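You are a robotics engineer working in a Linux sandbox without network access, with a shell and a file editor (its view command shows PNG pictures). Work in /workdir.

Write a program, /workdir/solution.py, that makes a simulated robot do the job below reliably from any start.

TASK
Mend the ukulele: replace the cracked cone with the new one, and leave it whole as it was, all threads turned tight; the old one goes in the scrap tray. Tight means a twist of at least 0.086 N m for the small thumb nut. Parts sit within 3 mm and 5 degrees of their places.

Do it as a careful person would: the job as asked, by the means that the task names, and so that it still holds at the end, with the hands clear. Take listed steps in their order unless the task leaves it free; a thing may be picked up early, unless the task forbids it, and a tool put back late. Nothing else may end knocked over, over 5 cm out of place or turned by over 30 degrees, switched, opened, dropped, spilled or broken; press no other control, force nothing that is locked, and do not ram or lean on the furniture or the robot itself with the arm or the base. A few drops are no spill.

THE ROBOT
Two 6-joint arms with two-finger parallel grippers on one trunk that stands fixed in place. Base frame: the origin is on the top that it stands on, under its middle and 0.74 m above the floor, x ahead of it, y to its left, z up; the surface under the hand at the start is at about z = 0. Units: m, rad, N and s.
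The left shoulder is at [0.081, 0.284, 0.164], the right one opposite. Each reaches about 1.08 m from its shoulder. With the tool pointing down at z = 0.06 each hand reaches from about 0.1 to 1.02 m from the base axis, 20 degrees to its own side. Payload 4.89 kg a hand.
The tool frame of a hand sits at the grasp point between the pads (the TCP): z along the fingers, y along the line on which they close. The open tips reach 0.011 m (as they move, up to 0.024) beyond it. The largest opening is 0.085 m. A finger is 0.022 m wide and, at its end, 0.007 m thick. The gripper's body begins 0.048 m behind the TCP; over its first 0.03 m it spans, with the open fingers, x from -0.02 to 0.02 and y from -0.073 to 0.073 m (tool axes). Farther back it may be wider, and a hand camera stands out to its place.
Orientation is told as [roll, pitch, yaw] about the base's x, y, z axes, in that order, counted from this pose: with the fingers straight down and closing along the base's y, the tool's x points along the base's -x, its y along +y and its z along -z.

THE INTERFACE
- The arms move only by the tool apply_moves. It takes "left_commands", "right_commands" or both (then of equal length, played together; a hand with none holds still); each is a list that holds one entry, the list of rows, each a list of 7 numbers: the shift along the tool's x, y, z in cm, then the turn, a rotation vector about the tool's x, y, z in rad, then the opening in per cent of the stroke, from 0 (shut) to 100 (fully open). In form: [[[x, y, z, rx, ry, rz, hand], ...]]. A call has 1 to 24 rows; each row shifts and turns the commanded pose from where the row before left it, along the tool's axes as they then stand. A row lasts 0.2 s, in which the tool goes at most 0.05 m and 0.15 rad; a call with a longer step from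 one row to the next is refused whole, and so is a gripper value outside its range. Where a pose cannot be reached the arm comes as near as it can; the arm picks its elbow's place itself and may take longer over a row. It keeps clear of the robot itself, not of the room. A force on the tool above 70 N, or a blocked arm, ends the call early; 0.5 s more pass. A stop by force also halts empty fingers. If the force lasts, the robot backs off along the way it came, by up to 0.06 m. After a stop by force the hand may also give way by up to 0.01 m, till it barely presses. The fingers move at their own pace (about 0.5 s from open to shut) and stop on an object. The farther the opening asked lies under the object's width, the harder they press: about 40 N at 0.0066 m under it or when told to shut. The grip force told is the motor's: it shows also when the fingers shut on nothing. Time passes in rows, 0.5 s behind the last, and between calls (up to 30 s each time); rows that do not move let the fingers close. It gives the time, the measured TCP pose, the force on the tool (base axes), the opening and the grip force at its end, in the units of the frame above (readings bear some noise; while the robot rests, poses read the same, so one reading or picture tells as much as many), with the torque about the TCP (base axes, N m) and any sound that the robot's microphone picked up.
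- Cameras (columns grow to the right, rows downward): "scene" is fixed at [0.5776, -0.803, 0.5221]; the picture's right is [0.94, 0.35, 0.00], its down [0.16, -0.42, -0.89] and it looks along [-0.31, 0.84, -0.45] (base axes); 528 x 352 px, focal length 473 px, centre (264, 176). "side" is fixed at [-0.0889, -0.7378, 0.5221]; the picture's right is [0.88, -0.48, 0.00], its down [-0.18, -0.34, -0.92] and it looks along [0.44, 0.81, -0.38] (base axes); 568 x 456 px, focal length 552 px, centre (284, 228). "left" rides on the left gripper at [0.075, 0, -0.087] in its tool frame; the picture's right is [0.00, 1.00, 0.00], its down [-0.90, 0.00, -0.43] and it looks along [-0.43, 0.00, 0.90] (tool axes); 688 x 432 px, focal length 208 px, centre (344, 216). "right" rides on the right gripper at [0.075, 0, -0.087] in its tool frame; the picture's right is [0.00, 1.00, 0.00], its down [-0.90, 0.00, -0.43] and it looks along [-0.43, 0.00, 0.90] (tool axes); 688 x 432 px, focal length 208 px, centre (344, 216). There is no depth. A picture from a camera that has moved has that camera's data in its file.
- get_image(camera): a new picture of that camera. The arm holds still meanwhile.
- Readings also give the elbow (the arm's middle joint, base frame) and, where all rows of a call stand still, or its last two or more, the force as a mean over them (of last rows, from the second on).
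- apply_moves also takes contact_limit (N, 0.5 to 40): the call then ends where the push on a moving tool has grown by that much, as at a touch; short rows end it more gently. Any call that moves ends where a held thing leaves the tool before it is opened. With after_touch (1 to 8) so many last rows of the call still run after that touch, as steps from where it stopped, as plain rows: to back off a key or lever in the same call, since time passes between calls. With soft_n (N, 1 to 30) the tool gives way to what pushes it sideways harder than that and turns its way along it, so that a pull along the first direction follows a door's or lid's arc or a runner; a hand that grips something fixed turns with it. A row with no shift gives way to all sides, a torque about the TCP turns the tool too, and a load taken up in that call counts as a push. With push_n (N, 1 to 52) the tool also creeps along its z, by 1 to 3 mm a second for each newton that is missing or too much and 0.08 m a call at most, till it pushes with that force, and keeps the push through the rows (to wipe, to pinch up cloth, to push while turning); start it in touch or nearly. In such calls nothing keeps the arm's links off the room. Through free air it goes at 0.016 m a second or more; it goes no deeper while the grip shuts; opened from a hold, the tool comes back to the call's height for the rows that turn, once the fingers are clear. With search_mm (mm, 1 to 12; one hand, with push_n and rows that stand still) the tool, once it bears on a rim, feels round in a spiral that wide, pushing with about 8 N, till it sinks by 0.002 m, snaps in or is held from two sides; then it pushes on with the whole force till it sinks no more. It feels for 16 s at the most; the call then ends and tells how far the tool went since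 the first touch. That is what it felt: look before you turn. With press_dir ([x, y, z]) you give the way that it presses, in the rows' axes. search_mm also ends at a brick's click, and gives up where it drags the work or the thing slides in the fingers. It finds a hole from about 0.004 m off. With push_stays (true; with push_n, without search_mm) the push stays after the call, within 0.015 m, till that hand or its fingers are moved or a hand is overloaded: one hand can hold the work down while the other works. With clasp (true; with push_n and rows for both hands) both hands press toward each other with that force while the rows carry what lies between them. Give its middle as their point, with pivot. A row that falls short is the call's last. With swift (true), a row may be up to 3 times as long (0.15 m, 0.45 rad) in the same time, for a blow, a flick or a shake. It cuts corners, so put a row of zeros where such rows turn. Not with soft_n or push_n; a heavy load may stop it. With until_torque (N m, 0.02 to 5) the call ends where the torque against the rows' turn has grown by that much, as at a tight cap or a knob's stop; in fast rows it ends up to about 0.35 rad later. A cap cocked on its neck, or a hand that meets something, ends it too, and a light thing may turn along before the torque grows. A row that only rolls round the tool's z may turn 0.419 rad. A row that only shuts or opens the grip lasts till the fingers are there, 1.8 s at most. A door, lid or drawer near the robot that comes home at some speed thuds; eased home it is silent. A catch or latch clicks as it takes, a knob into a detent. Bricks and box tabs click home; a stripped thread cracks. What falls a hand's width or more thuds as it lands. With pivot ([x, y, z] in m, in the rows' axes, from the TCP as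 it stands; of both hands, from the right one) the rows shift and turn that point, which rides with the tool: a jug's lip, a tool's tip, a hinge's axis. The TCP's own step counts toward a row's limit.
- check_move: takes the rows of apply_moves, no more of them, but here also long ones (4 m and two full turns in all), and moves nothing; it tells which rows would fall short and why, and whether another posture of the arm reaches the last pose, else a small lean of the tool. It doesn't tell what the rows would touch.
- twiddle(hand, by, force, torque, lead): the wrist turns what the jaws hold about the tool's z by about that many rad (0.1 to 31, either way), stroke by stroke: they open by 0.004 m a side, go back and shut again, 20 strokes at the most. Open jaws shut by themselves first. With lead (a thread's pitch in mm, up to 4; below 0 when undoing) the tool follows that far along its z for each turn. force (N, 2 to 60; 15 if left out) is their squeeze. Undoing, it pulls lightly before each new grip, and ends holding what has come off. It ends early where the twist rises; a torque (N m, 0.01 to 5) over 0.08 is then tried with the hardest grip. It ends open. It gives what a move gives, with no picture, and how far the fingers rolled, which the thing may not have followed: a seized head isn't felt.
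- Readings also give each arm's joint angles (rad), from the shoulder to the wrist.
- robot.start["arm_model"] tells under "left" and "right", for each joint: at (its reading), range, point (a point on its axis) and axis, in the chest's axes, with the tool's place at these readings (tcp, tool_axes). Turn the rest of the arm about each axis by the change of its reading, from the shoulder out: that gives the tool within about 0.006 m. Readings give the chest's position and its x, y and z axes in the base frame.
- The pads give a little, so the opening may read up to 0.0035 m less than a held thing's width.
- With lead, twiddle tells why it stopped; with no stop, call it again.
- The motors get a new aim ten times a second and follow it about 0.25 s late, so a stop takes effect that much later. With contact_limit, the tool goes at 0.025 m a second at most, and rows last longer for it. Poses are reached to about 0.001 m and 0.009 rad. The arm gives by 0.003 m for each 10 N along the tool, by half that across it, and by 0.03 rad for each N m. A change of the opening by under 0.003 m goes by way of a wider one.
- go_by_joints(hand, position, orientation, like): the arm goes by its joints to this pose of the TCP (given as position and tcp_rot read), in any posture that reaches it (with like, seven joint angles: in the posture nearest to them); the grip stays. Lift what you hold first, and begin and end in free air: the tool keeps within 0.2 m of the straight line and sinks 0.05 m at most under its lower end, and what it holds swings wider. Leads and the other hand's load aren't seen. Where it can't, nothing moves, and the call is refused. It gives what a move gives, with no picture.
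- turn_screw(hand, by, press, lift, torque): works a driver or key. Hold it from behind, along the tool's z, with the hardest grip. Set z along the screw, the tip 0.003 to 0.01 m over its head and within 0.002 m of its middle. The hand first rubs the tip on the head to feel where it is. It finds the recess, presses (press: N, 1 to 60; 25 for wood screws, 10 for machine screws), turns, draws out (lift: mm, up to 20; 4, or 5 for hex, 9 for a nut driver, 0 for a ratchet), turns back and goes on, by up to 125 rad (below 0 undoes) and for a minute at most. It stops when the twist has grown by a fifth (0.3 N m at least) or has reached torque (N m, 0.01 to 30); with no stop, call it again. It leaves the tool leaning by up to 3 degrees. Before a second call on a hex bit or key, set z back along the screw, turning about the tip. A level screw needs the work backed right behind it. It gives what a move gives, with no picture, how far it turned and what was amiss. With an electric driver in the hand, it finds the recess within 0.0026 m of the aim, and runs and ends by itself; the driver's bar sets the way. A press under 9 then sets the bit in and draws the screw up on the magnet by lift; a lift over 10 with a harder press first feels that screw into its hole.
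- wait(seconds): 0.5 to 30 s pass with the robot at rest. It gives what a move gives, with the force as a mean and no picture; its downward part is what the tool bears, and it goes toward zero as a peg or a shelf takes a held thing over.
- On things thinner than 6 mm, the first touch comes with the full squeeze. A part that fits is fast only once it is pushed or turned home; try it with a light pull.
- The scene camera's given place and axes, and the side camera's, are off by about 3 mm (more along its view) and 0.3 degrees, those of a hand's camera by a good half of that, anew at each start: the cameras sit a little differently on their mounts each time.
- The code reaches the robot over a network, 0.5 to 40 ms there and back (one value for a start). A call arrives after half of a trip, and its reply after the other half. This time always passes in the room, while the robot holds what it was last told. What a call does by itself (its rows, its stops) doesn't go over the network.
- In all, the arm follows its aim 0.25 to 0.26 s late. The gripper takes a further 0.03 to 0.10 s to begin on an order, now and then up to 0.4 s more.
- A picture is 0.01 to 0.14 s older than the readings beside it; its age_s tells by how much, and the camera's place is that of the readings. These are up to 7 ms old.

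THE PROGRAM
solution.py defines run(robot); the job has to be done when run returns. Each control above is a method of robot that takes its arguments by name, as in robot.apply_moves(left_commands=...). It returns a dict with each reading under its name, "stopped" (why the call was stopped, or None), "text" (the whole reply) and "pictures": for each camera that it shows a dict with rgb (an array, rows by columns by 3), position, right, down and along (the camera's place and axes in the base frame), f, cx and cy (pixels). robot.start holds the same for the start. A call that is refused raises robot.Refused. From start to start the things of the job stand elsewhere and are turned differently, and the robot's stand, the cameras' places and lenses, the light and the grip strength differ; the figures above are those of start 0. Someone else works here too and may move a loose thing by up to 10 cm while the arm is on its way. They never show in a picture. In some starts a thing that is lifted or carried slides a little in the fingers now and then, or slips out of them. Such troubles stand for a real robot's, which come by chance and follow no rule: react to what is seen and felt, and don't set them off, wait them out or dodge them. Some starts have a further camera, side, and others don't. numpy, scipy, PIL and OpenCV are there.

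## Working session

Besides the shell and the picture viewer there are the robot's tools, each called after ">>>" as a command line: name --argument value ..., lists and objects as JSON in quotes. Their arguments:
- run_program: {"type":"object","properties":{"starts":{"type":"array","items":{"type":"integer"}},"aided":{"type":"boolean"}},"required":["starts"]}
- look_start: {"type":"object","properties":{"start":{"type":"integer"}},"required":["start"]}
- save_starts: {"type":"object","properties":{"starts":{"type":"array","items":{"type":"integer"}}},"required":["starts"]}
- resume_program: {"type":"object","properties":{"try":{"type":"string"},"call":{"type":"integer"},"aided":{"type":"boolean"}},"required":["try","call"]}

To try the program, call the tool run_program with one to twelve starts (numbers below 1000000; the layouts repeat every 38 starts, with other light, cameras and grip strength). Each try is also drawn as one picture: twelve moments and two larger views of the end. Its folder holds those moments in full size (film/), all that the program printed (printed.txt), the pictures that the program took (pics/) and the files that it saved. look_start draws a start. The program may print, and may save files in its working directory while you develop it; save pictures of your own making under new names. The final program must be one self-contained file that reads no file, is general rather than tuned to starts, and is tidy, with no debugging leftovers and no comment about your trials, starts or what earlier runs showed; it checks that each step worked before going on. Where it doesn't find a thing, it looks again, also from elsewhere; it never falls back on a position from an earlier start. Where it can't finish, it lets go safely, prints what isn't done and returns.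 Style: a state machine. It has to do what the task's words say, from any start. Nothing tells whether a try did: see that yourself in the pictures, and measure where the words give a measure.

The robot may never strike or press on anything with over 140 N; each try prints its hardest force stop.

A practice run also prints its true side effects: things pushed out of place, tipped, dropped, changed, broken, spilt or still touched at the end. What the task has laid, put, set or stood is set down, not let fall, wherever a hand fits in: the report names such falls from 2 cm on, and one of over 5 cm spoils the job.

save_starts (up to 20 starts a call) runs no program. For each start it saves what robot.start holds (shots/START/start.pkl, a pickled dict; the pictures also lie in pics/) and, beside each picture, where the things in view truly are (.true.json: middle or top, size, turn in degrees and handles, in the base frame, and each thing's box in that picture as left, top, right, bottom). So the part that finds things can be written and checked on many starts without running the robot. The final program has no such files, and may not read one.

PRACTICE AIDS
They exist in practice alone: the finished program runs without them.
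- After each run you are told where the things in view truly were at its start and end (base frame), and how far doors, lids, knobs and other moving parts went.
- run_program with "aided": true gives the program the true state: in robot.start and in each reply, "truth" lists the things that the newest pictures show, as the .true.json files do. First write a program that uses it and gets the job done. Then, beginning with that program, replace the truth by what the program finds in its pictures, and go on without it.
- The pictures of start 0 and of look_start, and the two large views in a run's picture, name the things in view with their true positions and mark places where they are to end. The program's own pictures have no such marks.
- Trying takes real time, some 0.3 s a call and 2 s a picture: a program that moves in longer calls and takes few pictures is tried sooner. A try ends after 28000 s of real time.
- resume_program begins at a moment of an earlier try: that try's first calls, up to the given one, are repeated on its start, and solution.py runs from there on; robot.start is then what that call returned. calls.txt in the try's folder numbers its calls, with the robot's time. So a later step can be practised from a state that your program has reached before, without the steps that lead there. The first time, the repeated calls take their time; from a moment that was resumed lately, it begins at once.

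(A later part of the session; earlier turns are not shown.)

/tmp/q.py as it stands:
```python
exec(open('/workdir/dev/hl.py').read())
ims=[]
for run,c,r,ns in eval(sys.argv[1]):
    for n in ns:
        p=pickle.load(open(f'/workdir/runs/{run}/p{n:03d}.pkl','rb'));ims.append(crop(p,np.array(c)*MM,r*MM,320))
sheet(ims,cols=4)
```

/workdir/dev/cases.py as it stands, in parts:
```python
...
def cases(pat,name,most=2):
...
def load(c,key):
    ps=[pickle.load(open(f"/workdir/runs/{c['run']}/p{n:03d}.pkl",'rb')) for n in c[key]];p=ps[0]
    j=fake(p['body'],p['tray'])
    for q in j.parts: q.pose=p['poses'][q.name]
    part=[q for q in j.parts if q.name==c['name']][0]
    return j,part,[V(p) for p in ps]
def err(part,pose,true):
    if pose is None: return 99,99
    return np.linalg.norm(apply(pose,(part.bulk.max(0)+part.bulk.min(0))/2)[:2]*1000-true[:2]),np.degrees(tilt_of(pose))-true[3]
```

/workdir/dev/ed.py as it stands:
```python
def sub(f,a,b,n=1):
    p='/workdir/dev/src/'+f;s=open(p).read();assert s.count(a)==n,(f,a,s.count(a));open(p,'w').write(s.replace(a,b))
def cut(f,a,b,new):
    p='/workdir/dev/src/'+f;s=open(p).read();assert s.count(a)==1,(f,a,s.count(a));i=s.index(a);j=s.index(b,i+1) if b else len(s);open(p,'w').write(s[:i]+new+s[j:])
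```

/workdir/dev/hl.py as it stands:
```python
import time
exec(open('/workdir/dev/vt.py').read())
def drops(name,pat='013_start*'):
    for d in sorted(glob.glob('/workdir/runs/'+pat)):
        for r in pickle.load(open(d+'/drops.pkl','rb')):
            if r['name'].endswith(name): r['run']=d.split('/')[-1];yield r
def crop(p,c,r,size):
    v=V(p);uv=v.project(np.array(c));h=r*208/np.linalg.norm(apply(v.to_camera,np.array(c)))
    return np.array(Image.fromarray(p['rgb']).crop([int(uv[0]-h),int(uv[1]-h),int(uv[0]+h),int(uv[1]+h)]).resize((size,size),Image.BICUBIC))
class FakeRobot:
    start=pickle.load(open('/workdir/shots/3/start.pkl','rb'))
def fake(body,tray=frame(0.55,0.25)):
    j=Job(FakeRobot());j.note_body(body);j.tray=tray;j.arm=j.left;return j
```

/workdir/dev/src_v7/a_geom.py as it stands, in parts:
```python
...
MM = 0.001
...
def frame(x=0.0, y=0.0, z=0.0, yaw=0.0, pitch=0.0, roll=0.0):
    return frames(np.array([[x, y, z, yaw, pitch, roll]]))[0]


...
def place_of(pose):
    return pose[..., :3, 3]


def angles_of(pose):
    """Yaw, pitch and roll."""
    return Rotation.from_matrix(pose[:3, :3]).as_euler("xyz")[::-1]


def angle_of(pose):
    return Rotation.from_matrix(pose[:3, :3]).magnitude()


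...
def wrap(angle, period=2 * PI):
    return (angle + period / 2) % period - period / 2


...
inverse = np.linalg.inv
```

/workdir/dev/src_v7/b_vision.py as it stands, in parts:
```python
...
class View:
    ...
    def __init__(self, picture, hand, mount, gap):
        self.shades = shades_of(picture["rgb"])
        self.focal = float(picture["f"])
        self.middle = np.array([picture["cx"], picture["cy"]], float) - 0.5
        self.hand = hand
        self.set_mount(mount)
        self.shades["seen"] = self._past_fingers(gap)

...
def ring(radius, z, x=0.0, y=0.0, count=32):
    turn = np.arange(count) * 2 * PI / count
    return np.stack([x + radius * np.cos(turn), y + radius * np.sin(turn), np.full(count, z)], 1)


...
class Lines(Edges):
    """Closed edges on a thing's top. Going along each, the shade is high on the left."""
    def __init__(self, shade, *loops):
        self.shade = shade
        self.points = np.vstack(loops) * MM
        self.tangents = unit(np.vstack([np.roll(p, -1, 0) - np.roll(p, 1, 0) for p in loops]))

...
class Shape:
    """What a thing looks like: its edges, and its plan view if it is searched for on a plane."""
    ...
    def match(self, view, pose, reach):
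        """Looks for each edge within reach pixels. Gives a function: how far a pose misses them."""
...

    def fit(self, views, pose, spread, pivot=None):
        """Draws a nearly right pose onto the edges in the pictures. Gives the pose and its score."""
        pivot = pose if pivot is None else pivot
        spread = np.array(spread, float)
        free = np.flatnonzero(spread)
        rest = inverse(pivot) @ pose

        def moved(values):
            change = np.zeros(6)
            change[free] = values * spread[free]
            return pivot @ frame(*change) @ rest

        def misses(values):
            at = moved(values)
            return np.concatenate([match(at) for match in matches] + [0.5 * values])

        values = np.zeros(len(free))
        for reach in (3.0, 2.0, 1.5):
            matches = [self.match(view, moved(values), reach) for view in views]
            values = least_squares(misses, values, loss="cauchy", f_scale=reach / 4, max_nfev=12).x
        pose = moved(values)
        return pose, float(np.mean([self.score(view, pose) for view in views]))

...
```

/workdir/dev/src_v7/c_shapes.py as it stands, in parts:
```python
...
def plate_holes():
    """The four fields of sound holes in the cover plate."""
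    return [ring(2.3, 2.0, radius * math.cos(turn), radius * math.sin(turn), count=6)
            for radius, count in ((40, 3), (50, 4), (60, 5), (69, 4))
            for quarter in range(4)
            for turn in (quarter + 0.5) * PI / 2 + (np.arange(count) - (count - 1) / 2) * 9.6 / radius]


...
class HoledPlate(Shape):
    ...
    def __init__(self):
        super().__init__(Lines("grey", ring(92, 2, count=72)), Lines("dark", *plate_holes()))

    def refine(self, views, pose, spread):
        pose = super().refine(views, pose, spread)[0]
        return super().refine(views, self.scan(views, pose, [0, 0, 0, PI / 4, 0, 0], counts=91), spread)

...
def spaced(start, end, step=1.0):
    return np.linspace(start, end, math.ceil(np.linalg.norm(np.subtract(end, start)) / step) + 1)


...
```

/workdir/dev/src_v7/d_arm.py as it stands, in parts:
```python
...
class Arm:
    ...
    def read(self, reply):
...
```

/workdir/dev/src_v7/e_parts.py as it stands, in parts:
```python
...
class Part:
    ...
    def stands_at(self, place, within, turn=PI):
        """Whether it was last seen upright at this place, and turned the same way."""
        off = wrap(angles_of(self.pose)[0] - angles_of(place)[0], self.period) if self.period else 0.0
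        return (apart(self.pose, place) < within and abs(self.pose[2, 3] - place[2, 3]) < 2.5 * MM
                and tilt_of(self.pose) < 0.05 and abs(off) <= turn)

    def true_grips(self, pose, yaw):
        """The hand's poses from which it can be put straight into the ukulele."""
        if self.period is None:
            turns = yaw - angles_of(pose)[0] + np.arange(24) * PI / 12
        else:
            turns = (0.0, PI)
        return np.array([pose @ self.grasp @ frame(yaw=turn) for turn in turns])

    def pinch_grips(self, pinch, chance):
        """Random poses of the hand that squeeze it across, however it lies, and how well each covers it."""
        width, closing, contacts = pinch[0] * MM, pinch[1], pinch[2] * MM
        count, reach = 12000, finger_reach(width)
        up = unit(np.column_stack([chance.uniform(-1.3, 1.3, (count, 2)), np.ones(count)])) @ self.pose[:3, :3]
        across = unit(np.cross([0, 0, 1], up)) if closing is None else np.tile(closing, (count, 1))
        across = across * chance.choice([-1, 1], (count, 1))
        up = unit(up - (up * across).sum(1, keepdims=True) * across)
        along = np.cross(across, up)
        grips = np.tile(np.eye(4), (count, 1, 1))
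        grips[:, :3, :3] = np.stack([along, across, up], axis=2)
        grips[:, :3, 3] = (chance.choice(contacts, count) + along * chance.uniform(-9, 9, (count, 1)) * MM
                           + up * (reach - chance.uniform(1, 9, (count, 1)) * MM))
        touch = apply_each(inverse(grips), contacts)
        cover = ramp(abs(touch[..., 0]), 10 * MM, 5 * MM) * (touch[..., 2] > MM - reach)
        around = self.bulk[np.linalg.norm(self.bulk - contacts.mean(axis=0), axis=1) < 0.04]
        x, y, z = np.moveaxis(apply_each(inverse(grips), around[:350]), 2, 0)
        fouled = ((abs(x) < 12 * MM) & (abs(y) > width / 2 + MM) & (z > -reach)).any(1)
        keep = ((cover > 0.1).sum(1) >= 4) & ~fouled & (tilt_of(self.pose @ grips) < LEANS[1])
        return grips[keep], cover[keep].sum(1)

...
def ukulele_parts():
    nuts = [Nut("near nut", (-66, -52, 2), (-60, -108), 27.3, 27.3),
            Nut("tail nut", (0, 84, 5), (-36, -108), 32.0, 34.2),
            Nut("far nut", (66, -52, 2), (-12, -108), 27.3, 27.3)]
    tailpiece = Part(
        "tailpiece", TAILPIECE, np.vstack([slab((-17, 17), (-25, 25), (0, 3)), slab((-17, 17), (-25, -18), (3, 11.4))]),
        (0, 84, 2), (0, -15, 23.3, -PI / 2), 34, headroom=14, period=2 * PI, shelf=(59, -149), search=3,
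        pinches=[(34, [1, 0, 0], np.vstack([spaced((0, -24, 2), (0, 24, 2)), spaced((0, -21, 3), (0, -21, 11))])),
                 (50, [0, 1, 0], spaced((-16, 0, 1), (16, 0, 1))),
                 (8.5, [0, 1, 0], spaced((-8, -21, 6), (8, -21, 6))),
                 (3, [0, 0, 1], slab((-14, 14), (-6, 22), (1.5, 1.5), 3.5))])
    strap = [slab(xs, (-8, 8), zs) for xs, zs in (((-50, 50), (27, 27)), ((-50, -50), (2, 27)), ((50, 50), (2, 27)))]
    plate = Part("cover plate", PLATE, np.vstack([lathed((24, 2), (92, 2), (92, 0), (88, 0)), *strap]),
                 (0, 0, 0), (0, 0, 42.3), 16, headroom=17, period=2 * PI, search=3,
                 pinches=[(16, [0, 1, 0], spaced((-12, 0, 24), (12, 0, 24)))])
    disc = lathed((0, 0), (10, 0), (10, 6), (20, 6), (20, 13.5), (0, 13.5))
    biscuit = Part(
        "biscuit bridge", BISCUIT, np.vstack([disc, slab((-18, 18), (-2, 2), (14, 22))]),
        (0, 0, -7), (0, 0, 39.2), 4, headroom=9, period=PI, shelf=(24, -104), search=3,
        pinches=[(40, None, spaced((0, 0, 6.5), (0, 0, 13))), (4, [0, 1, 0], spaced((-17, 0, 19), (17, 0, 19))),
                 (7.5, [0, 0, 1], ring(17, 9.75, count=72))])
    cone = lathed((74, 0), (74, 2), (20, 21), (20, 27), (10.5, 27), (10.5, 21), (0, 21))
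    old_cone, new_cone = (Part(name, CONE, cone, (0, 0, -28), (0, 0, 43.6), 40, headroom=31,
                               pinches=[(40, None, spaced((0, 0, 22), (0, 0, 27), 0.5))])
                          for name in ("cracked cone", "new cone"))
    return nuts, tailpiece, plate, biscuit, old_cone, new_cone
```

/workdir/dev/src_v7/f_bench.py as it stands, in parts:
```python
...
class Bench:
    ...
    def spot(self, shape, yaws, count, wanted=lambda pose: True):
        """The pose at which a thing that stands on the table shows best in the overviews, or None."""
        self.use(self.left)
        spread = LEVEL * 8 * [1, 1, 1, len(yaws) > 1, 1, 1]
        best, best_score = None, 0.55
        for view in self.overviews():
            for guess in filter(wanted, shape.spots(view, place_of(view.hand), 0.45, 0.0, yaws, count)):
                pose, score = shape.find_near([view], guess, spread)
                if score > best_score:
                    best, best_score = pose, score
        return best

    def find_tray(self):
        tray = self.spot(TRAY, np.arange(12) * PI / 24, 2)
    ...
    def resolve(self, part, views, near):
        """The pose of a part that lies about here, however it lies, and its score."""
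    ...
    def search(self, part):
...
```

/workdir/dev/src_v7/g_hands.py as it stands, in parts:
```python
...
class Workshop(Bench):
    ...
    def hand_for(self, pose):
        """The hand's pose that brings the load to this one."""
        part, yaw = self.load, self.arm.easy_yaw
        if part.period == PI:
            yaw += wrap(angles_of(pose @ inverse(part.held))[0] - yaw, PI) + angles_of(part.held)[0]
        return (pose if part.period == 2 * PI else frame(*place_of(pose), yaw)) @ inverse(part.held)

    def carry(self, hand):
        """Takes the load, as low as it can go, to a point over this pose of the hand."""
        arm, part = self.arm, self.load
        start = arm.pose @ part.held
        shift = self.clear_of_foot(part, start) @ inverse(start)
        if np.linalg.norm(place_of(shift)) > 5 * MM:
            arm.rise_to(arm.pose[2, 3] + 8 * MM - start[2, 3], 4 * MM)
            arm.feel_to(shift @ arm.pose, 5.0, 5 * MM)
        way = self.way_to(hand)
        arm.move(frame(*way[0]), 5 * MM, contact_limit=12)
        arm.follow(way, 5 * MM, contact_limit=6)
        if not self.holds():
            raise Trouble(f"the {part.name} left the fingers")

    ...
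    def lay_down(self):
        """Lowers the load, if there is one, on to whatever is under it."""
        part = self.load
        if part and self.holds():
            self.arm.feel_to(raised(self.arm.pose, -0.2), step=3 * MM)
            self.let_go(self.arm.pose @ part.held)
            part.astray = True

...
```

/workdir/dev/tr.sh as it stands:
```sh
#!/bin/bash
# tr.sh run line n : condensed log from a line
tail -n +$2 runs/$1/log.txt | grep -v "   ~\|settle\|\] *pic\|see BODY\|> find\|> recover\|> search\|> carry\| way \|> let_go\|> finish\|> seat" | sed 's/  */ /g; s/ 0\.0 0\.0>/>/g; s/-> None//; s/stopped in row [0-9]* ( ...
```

```bash
cd /workdir; n=$(grep -n "INJECT" runs/027_start131/log.txt | tail -1 | cut -d: -f1); dev/tr.sh 027_start131 $n 40 170 | grep -v "> pick\|resolve\|====="; echo ======; n=$(grep -n "INJECT" runs/027_start130/log.txt | head -1 | cut -d: -f1); dev/tr.sh 027_start130 $n 130 170 | grep  "INJECT\|find \|choose\|TROUBLE\|shut\|True <" | head -32
```

```text
[2239 c940] INJECT: caught again
[2240 c941] feel_to <239.7 -70.6 112.6|0 0.2 -0.0> 3.0000 0.0030 -> True <239.4 -70.5 114.6|0 0.2 0.2> F[-0.2, 0.4, 1.2] gap18.0
[2240 c941] lower <239.7 -70.6 106.6|0 0.2 -0.0> 0.0060 -> 0.0080 <-0.6 0.0 -27.6|-0 -0.2 0.0>
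[2244 c942] STOP it sank and bears again, or is held from two sides
[2244 c942] wriggle 2.5000  <239.2 -70.3 114.4|0 0.1 -0.5> F[-0.8, -0.1, 0.2] gap18.0
[2245 c944] feel_to <239.3 -70.8 112.6|0 0.2 -0.0> 3.0000 0.0030 -> True <239.2 -70.4 114.4|0 0.1 -0.3> F[-0.9, 0.2, -0.3] gap18.0
[2245 c944] lower <239.3 -70.8 106.6|0 0.2 -0.0> 0.0060 -> 0.0078 <-0.6 0.0 -27.6|-0 -0.2 0.0>
[2248 c945] STOP it sank and bears again, or is held from two sides
[2248 c945] wriggle 2.5000  <239.2 -70.3 114.3|-0 0.2 -0.7> F[0.5, -1.2, 0.8] gap18.0
[2249 c947] feel_to <239.2 -70.8 112.6|0 0.2 -0.0> 3.0000 0.0030 -> True <239.2 -70.4 114.2|0 0.2 -0.4> F[-0.1, 0.2, -0.1] gap18.0
[2249 c947] lower <239.2 -70.8 106.6|0 0.2 -0.0> 0.0060 -> 0.0076 <-0.6 0.0 -27.6|-0 -0.2 0.0>
[2252 c948] STOP it sank and bears again, or is held from two sides
[2252 c948] wriggle 2.5000  <239.2 -70.3 114.1|0 0.0 -0.8> F[0.9, -1.0, 0.0] gap18.0
[2252 c948] seat -> False 
[2252 c948] > set_down <245.9 -126.7 73.0|1>
[2262 c956] feel_to <239.4 -70.8 112.6|0 0.2 -0.0> 3.0000 0.0030 -> True <239.1 -70.8 114.5|0 0.3 0.1> F[0.3, -0.4, 0.6] gap18.1
[2262 c956] lower <239.4 -70.8 106.6|0 0.2 -0.0> 0.0060 -> 0.0079 <-0.6 0.0 -27.6|-0 -0.2 0.0>
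[2263 c958] feel_to <239.2 -71.0 112.6|0 0.2 -0.0> 3.0000 0.0030 -> False <239.1 -70.8 114.1|0 0.4 0.1> F[0.0, 0.6, 0.3] gap18.1
[2272 c969] feel_to <239.2 -71.0 98.6|0 0.2 -0.0> -> True <240.2 -71.2 106.7|0 0.2 0.0> F[-0.2, 0.3, 0.5] gap18.1
[2272 c969] lower <239.2 -71.0 106.6|0 0.2 -0.0> 0.0060 -> 0.0001 <-0.6 0.0 -27.6|-0 -0.2 0.0>
[2272 c969] seat -> True 
[2299 c981] twiddle 6.2832 15 0.2000 -> ( 6.2830) <237.8 -70.6 105.0|-180 -0.3 -0.2> F[0.2, 0.1, 0.2] gap26.4
[2324 c982] twiddle 6.2832 15 0.2000 -> ( 6.2830) <237.6 -71.0 104.6|179 -0.4 -0.8> F[-0.1, -1.2, 0.8] gap26.4
[2349 c983] twiddle 6.2832 15 0.2000 -> ( 6.2830) <239.0 -71.0 104.3|179 -0.4 -0.7> F[0.0, -0.4, 0.1] gap27.2
[2374 c984] twiddle 6.2832 15 0.2000 -> ( 6.2830) <238.6 -70.7 103.5|179 -0.3 -0.9> F[-0.1, 0.8, 0.4] gap26.3
[2400 c985] twiddle 6.2832 15 0.2000 -> ( 6.2830) <238.1 -70.8 103.3|179 -0.3 -1.1> F[0.9, -0.1, 0.0] gap26.3
[2425 c986] twiddle 6.2832 15 0.2000 -> ( 6.2830) <238.5 -70.7 102.5|179 -0.4 -1.1> F[-1.4, 0.2, 0.2] gap26.3
[2444 c987] STOP the twist at the wrist rose to the torque asked for
[2444 c987] twiddle 6.2832 15 0.2000 -> (the twist at the wrist rose to the torque asked for 0.5930) <238.2 -70.3 102.3|-58 1.4 0.3> F[0.1, 0.4, 0.6] gap26.3
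[2447 c989] > straddle near nut
[2453 c994] feel_to <238.6 -70.4 102.3|0> 5.0000 0.0030 -> False <238.6 -70.2 102.3|-0 -0.1 -0.0> F[0.3, 0.2, 0.6] gap30.3
[2485 c995] STOP the twist at the wrist rose to the torque asked for
[2485 c995] twiddle 6.2832 15 0.2000 -> (the twist at the wrist rose to the torque asked for 3.7520) <238.0 -69.7 100.2|-39 0.2 -0.2> F[0.7, 0.2, 0.8] gap26.9
======
[704 c162] INJECT ('tailpiece', False) <361.9 -82.1 90.7|1 -0.1 0.1>
[706 c164] !! TROUBLE carry the part left the fingers (injected)
[747 c191] find tailpiece  <362.8 -84.2 78.8|4 -2.0 13.9>TRUE(363 -86 f73 y3 t14)
[747 c191] choose_grip tailpiece <364.5 -167.3 73.0|0> -> (<361.3 -76.4 105.4|-86 12.9 2.1> 0.0340 True) 
[772 c199] shut  <361.3 -76.6 107.8|-86 12.7 2.2> F[0.1, 0.2, 5.2] gap0.0
[772 c199] !! TROUBLE pick the fingers missed the tailpiece
[815 c227] find tailpiece  <367.4 -85.6 78.4|1 -0.6 12.5>TRUE(367 -87 f73 y0 t13)
[815 c227] choose_grip tailpiece <364.5 -167.3 73.0|0> -> (<367.4 -105.3 97.9|-89 12.5 0.6> 0.0340 False) 
[834 c233] shut  <368.0 -105.6 98.3|-89 12.4 0.8> F[0.1, 1.4, 2.2] gap34.2
[852 c247] feel_to <364.5 -182.3 88.3|-90> -> True <364.4 -182.5 96.9|-90 -0.1 0.1> F[-0.5, 0.5, 0.4] gap34.2
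[856 c252] find tailpiece  <364.2 -167.4 73.0|0>TRUE(365 -167 f73 y0 t0)
[879 c271] find cover plate  <304.3 -18.2 73.0|1>TRUE(305 -18 f73 y1 t0)
[879 c271] choose_grip cover plate <280.0 210.0 0.0|1> -> (<304.3 -18.2 115.3|1> 0.0160 False) 
[893 c286] shut  <304.7 -18.2 115.2|1 0.0 -0.1> F[0.6, 0.2, -0.3] gap16.0
[916 c297] feel_to <280.5 210.3 34.2|0 0.0 -0.1> -> True <280.3 211.0 42.1|0 -0.1 -0.2> F[-0.6, 0.9, -1.2] gap16.0
[920 c302] find cover plate  <279.9 211.0 0.0|0>TRUE(280 211 f0 y0 t0)
[925 c306] find biscuit bridge  <303.7 -19.1 66.0|1>TRUE(305 -19 f66 y1 t0)
[925 c306] choose_grip biscuit bridge <329.6 -122.8 73.0|1> -> (<303.7 -19.1 105.2|1> 0.0040 False) 
[934 c314] shut  <303.9 -19.0 105.1|1 -0.2 -0.1> F[-1.1, 0.0, 0.4] gap4.1
[937 c317] INJECT ('biscuit bridge', False) <312.0 -52.6 80.6|1 0.2 0.1>
[939 c319] !! TROUBLE carry the part left the fingers (injected)
[984 c346] find biscuit bridge  <316.9 -69.4 52.9|0 3.5 18.3>TRUE(318 -73 f46 y-1 t18)
[984 c346] choose_grip biscuit bridge <329.1 -122.9 73.0|0> -> (<313.3 -82.5 92.9|0 3.5 18.3> 0.0040 True) 
[1002 c350] feel_to <313.3 -82.5 92.9|0 3.5 18.3> 4.0000 0.0020 -> True <313.3 -84.3 96.0|0 3.8 18.3> F[0.6, -0.6, 0.2] gap11.0
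[1002 c350] !! TROUBLE pick the fingers did not get round the biscuit bridge
[1051 c380] find biscuit bridge  <316.9 -69.5 53.2|0 3.7 18.2>TRUE(318 -73 f46 y-1 t18)
[1051 c380] choose_grip biscuit bridge <329.1 -122.9 73.0|0> -> (<300.4 -82.0 92.1|-1 0.7 18.2> 0.0040 True) 
[1070 c385] feel_to <300.4 -82.0 92.1|-1 0.7 18.2> 4.0000 0.0020 -> True <299.8 -83.9 96.3|-1 0.6 18.1> F[-0.3, 0.6, 0.8] gap15.7
[1070 c385] !! TROUBLE pick the fingers did not get round the biscuit bridge
[1117 c415] find biscuit bridge  <316.9 -69.5 53.2|-180 -3.8 -18.5>TRUE(318 -73 f46 y-1 t18)
[1117 c415] choose_grip biscuit bridge <329.1 -122.9 73.0|0> -> (<312.8 -82.2 91.4|-3 -5.2 18.5> 0.0040 True) 
[1136 c419] feel_to <312.8 -82.2 91.4|-3 -5.2 18.5> 4.0000 0.0020 -> True <312.1 -81.4 94.2|-3 -5.4 18.9> F[0.2, 1.3, 1.0] gap10.8
```

```bash
cd /workdir; grep -B1 "see BISCUIT" runs/027_start130/log.txt | grep " pic " | sed 's/  */ /g' | tail -5; grep -B9 "resolve cover" runs/027_start128/log.txt | grep " pic " | head -4 | sed 's/  */ /g';  n=$(grep -n "INJECT" runs/027_start131/log.txt | sed -n 3p | cut -d: -f1); dev/tr.sh 027_start131 $n 60 170 | grep  "choose\|shut" | sed -n 5,8p
```

```text
[934 c315] pic 56 <303.9 -19.0 105.1|1 -0.2 -0.1>
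[1233 c478] pic 90 <245.9 -174.6 126.8|-61 0.3 -0.2>
[1239 c484] pic 91 <245.5 -175.2 112.9|-60 0.1 0.1>
[1420 c602] pic 110 <327.7 -122.7 128.7|-1 -0.2 -0.1>
[1423 c605] pic 111 <328.4 -122.7 112.0|-0 0.1 0.1>
[847 c285] pic 43 <289.7 -5.6 203.9|174 0.2 0.5>
[851 c288] pic 44 <289.6 -6.5 203.1|-97 0.1 0.3>
[855 c291] pic 45 <289.8 -4.7 203.2|-6 0.3 0.1>
[859 c294] pic 46 <290.0 -4.5 203.2|83 0.0 -0.1>
[964 c319] choose_grip tailpiece <365.1 -166.9 73.0|1> -> (<261.7 11.0 98.7|90 0.1 0.0> 0.0340 True) 
[986 c328] shut  <262.3 11.1 101.7|90 0.1 0.1> F[-1.8, 2.1, 9.1] gap0.1
[1061 c371] choose_grip tailpiece <365.1 -166.9 73.0|1> -> (<240.8 -5.2 103.7|-2 -1.7 -0.0> 0.0085 True) 
[1083 c377] shut  <240.8 -5.1 104.0|-2 -1.8 -0.0> F[-0.2, -0.6, 0.1] gap9.0
```

```bash
cd /workdir; python /tmp/q.py "[('027_start130',(245,-175,85),30,(90,91)),('027_start130',(328,-123,85),30,(110,111)),('027_start128',(289,2,88),120,(47,48,49,50))]"
```

```text
(no output)
```

View /tmp/a.png

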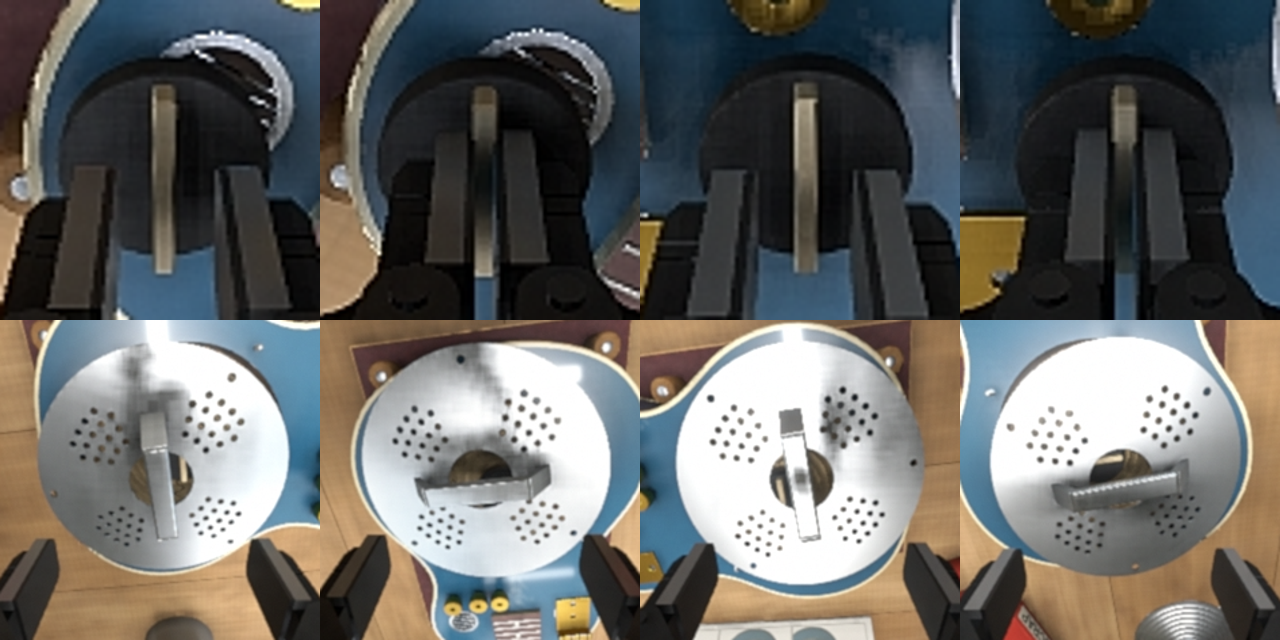

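```bash
cd /workdir; cat > /tmp/c3.py <<'E'
exec(open('/workdir/dev/cases.py').read())
import re
def all_cases(pat,name):
    for d in sorted(glob.glob('/workdir/runs/'+pat)):
        if not os.path.exists(d+'/log.txt'): continue
        pics=[]
        for l in open(d+'/log.txt'):
            m=re.search(r' pic (\d+) <',l)
            if m: pics.append(int(m[1]))
            m=re.search(r'resolve (.*?) \((.*?)\) \[(.*?)\] -> .* (\S+)\) TRUE\((\S+) (\S+) f(\S+) y\S+ t(\S+)\)',l)
            if m and m[1].endswith(name): yield dict(run=d.split('/')[-1],name=m[1],close=pics[-len(m[2].split()):],near=np.array(eval(m[3]))*MM,old=float(m[4]),true=np.array(list(map(float,m.groups()[4:]))))
for c in all_cases(sys.argv[2],sys.argv[1]):
    j,part,vs=load(c,'close');t=time.time()
    pose,s=j.resolve(part,vs,c['near'])
    print(c['run'],c['close'][0],c['true'].astype(int).tolist(),'off%d'%np.linalg.norm(c['near'][:2]*1000-c['true'][:2]),'old %.2f new %.2f'%(c['old'],s),'err %.0f %.0f'%err(part,pose,c['true']),'yaw %.0f'%(np.degrees(angles_of(pose)[0]) if pose is not None else 0),'%.0fs'%(time.time()-t),flush=True)
E
python - <<'E'
exec(open('dev/ed.py').read())
sub('b_vision.py','''    def fit(self, views, pose, spread, pivot=None):''','''    def fit(self, views, pose, spread, pivot=None, reaches=(3.0, 2.0, 1.5)):''')
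sub('b_vision.py','''        for reach in (3.0, 2.0, 1.5):
            matches = [self.match(view, moved''','''        for reach in reaches:
            matches = [self.match(view, moved''')
sub('c_shapes.py','''        super().__init__(Lines("grey", ring(92, 2, count=72)), Lines("dark", *plate_holes()))

    def refine(self, views, pose, spread):
        pose = super().refine(views, pose, spread)[0]
''','''        self.rim = Shape(Lines("grey", ring(92, 2, count=72)))
        super().__init__(*self.rim.groups, Lines("dark", *plate_holes()))

    def refine(self, views, pose, spread):
        pose = self.rim.fit(views, pose, [0.01, 0.01, 0.01, 0, 0.2, 0.2], reaches=(12.0, 8.0, 5.0, 3.0))[0]
''')
sub('e_parts.py','''        off = wrap(angles_of(self.pose)[0] - angles_of(place)[0], self.period) if self.period else 0.0
''','''        off = wrap(angles_of(self.pose)[0] - angles_of(place)[0]) if self.period else 0.0
''')
sub('e_parts.py','''    def true_grips(self, pose, yaw):''','''    def as_before(self, pose):
        """Of the poses in which it looks the same, the one that is turned least from how it last lay."""
        alike = (pose, pose @ frame(yaw=self.period or 0.0))
        return min(alike, key=lambda other: angle_of(inverse(self.pose) @ other))

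    def true_grips(self, pose, yaw):''')
sub('f_bench.py','''        return best

    def stands_on_stud''','''        return part.as_before(best)

    def stands_on_stud''')
cut('g_hands.py','''        part, yaw = self.load, self.arm.easy_yaw''','''    def carry''','''        part = self.load
        return (pose if part.period else frame(*place_of(pose), self.arm.easy_yaw)) @ inverse(part.held)

''')
sub('e_parts.py','chance.uniform(1, 9, (count, 1))','chance.uniform(2, 10, (count, 1))')
sub('e_parts.py','(touch[..., 2] > MM - reach)','(touch[..., 2] > 2 * MM - reach)')
cut('e_parts.py','''        pinches=[(34, [1, 0, 0]''','''                 (3, [0, 0, 1]''','''        pinches=[(34, [1, 0, 0], np.vstack([spaced((0, -24, 1.4), (0, 24, 1.4)), spaced((0, -21, 3), (0, -21, 11))])),
                 (50, [0, 1, 0], spaced((-16, 0, 1.4), (16, 0, 1.4))),
                 (8.5, [0, 1, 0], spaced((-8, -21, 7.5), (8, -21, 7.5))),
''')
E
grep -n "wrap(.*, " dev/src/*.py | grep -v "def \|abs(wrap" ; sed -i 's/F(165,60,0,-30,0,0),/F(165,60,0,-30,0,0),F(263,16.7,75,-3,0,0),F(362.8,-84.2,78.8,4,-2,13.9),/' /tmp/pc.py
(OMP_NUM_THREADS=1 python /tmp/pc.py 2>&1 | grep -v "^    ->" | cut -c1-170 > /tmp/t.txt &) ; OMP_NUM_THREADS=1 timeout 550 python /tmp/c3.py plate '02[17]_start*'; cat /tmp/t.txt
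```

```text
dev/src/d_arm.py:45:        self.values = np.array([*reply[self.side + "_position"], wound + wrap(yaw - wound), pitch, roll])
dev/src/d_arm.py:60:        return np.array([*place_of(pose), about + wrap(yaw - about), pitch, roll])
021_start106 80 [272, 145, -9, 30] off7 old 0.80 new 0.80 err 0 0 yaw 5 2s
021_start107 66 [153, 147, -8, 12] off4 old 0.73 new 0.81 err 0 0 yaw 1 2s
021_start108 40 [394, 232, 35, 0] off1 old 0.96 new 0.95 err 0 0 yaw 1 1s
021_start108 106 [635, 303, 0, 0] off2 old 0.90 new 0.90 err 0 0 yaw 1 1s
021_start108 114 [559, 314, -3, 15] off6 old 0.96 new 0.96 err 0 0 yaw 0 1s
021_start77 89 [145, 126, 0, 3] off1 old 0.82 new 0.90 err 1 -3 yaw 1 2s
021_start77 103 [354, 30, 73, 0] off1 old 0.90 new 0.90 err 0 0 yaw 1 2s
021_start78 66 [422, 222, 35, 0] off2 old 0.94 new 0.94 err 0 0 yaw 1 1s
021_start82 62 [415, 249, -5, 15] off3 old 0.98 new 0.98 err 0 -0 yaw 2 1s
021_start82 445 [313, 18, 83, 2] off6 old 0.47 new 0.75 err 1 -2 yaw 2 2s
021_start82 453 [313, 18, 83, 2] off12 old 0.69 new 0.74 err 1 -2 yaw 2 2s
021_start87 52 [305, -19, 73, 0] off4 old 0.89 new 0.89 err 1 0 yaw 0 2s
021_start87 171 [485, 291, 35, 0] off1 old 0.95 new 0.95 err 0 0 yaw 0 2s
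021_start92 102 [277, 194, 0, 3] off3 old 0.87 new 0.87 err 0 -0 yaw -0 3s
021_start92 110 [251, 278, 0, 0] off6 old 0.82 new 0.84 err 0 0 yaw -1 3s
021_start96 41 [275, 63, 60, 10] off3 old 0.86 new 0.86 err 0 -0 yaw 1 3s
027_start125 75 [305, -19, 73, 0] off0 old 0.88 new 0.88 err 0 0 yaw 1 3s
027_start125 120 [442, 247, 35, 0] off2 old 0.97 new 0.97 err 0 0 yaw -0 2s
027_start126 58 [106, 155, 0, 0] off1 old 0.86 new 0.86 err 0 0 yaw 1 3s
027_start127 52 [260, 209, 0, 0] off0 old 0.94 new 0.94 err 0 0 yaw 1 2s
027_start128 47 [288, 2, 72, 7] off8 old 0.37 new 0.77 err 1 -0 yaw 2 3s
027_start128 55 [288, 2, 72, 7] off4 old 0.35 new 0.78 err 1 -0 yaw 2 2s
027_start128 63 [288, 2, 72, 7] off5 old 0.39 new 0.77 err 1 -0 yaw 2 2s
027_start128 71 [288, 2, 72, 7] off5 old 0.41 new 0.77 err 1 -0 yaw 2 2s
027_start128 79 [288, 2, 72, 7] off5 old 0.38 new 0.78 err 1 -0 yaw 2 2s
027_start128 87 [288, 2, 72, 7] off5 old 0.39 new 0.77 err 1 -0 yaw 2 2s
027_start128 95 [288, 2, 72, 7] off3 old 0.77 new 0.77 err 1 -0 yaw 2 2s
027_start129 97 [143, 126, -8, 13] off2 old 0.86 new 0.86 err 0 -0 yaw 4 2s
027_start130 121 [291, 56, 65, 8] off2 old 0.76 new 0.76 err 0 -0 yaw 3 2s
027_start131 88 [310, 267, 0, 13] off7 old 0.96 new 0.96 err 0 -0 yaw 1 1s
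027_start131 142 [371, 175, -2, 20] off5 old 0.87 new 0.87 err 0 -0 yaw 4 2s
027_start133 62 [324, 168, 2, 21] off6 old 0.86 new 0.86 err 0 0 yaw -7 2s
027_start134 77 [283, 280, 0, 0] off3 old 0.87 new 0.87 err 0 0 yaw 0 1s
027_start135 47 [310, 57, 67, 8] off3 old 0.86 new 0.86 err 0 -0 yaw 1 2s
027_start135 78 [192, 138, -17, 26] off7 old 0.88 new 0.88 err 0 1 yaw 7 2s
027_start136 75 [258, 201, 0, 0] off1 old 0.94 new 0.94 err 0 0 yaw 1 2s
new cone left [185.63, 86.31, 82.53] [50.12, -13.05, -42.21] 0.04 True held [-9.78, -0.0, -42.99] [-46.37, 8.04, -8.35] 
new cone left [186.72, 86.08, 82.37] [-158.56, 8.72, 36.97] 0.04 True held [-5.74, -0.0, -42.98] [152.76, -8.77, 4.49] 
biscuit bridge left [372.95, -30.1, 90.69] [3.0, 5.4, 18.6] 0.004 False held [-0.0, -0.0, -39.2] [-0.0, 0.0, -0.0] 
tailpiece left [348.82, -81.99, 98.3] [-88.0, 0.0, 0.0] 0.034 False held [-15.0, 0.0, -23.3] [90.0, 0.0, 0.0] 
tailpiece left [265.69, -153.12, 102.87] [124.0, 26.06, 0.0] 0.0085 True held [5.06, 21.0, -30.78] [-0.0, -26.06, 0.0] 
tailpiece left [319.25, -138.96, 104.79] [173.0, -0.04, 0.0] 0.0085 True held [0.09, -21.0, -29.79] [180.0, -0.04, 0.0] 
near nut left [243.52, -158.31, 99.19] [-30.99, -49.05, -0.0] 0.018000000000000002 True held [-1.21, -0.0, -15.69] [42.5, 40.35, -149.32] 
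near nut left [254.25, -187.94, 100.76] [-89.25, 48.43, -2.92] 0.018000000000000002 True held [-1.16, 0.0, -30.38] [123.95, -26.26, 33.31] 
near nut the fingers have no room at the near nut
cover plate left [300.0, 187.88, 73.34] [0.0, 0.0, -25.0] 0.016 False held [0.0, 0.0, -42.3] [0.0, 0.0, -0.0] 
cover plate left [299.3, 186.19, 69.73] [-179.99, 0.02, 25.0] 0.016 True held [-0.69, 0.0, -38.32] [180.0, 0.02, 0.0] 
cover plate left [157.41, 30.0, 78.69] [180.0, 0.0, 0.0] 0.016 True held [-12.59, 0.0, -38.69] [180.0, -35.0, 0.0] 
---
tailpiece left [267.49, 6.42, 102.02] [-82.0, -15.79, 0.0] 0.034 True held [-17.63, 0.0, -23.09] [90.0, 0.0, 15.79] 
tailpiece left [127.18, 15.77, 23.3] [-142.0, 0.0, 0.0] 0.034 False held [-15.0, 0.0, -23.3] [90.0, 0.0, 0.0] 
tailpiece left [119.41, 25.66, 23.3] [-155.0, 0.0, 0.0] 0.034 False held [-15.0, 0.0, -23.3] [90.0, 0.0, 0.0] 
tailpiece left [150.92, 4.14, 28.42] [160.0, 0.01, 0.0] 0.0085 True held [3.31, -21.0, -28.42] [180.0, 0.01, 0.0] 
tailpiece left [155.34, 41.33, 27.51] [150.0, 0.03, 0.0] 0.0085 True held [0.99, -21.0, -27.51] [180.0, 0.03, 0.0] 
tailpiece left [262.48, 6.71, 102.11] [87.0, 10.87, 0.0] 0.034 True held [14.93, 0.0, -24.74] [-90.0, 0.0, 10.87] 
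tailpiece left [368.02, -111.41, 102.68] [4.48, -0.06, 13.89] 0.0085 True held [-3.11, 21.0, -29.79] [0.0, -2.0, 0.0] 
tailpiece left [140.13, 12.94, 27.92] [144.0, -0.02, 0.0] 0.0085 True held [1.81, -21.0, -27.92] [180.0, -0.02, 0.0] 
tailpiece left [168.62, 4.0, 33.73] [180.0, -0.16, 0.0] 0.0085 True held [-6.46, -21.0, -27.71] [180.0, -0.16, 0.0] 
tailpiece left [163.84, -60.0, 28.37] [180.0, 0.52, 0.0] 0.034 True held [-10.95, -0.0, -22.47] [-90.0, 0.0, 0.52] 
tailpiece left [160.0, -60.0, 29.3] [0.0, 0.0, 0.0] 0.034 False held [15.0, -0.0, -23.3] [-90.0, 0.0, 0.0] 
```

```bash
cd /workdir && awk 'length>120' dev/src/*.py; wc -l dev/src/*.py; cat dev/mk.sh; diff -rq dev/src dev/src_v7
```

```text
   88 dev/src/a_geom.py
  382 dev/src/b_vision.py
  175 dev/src/c_shapes.py
  211 dev/src/d_arm.py
  138 dev/src/e_parts.py
  372 dev/src/f_bench.py
  269 dev/src/g_hands.py
  212 dev/src/h_job.py
 1847 total
#!/bin/bash
cd /workdir; cat dev/src/[a-h]_*.py "$@" > solution.py; python -c "import ast;ast.parse(open('/workdir/solution.py').read())" && python -c "exec(open('/workdir/solution.py').read())" && wc -l solution.py
Files dev/src/b_vision.py and dev/src_v7/b_vision.py differ
Files dev/src/c_shapes.py and dev/src_v7/c_shapes.py differ
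Files dev/src/e_parts.py and dev/src_v7/e_parts.py differ
Files dev/src/f_bench.py and dev/src_v7/f_bench.py differ
Files dev/src/g_hands.py and dev/src_v7/g_hands.py differ
```

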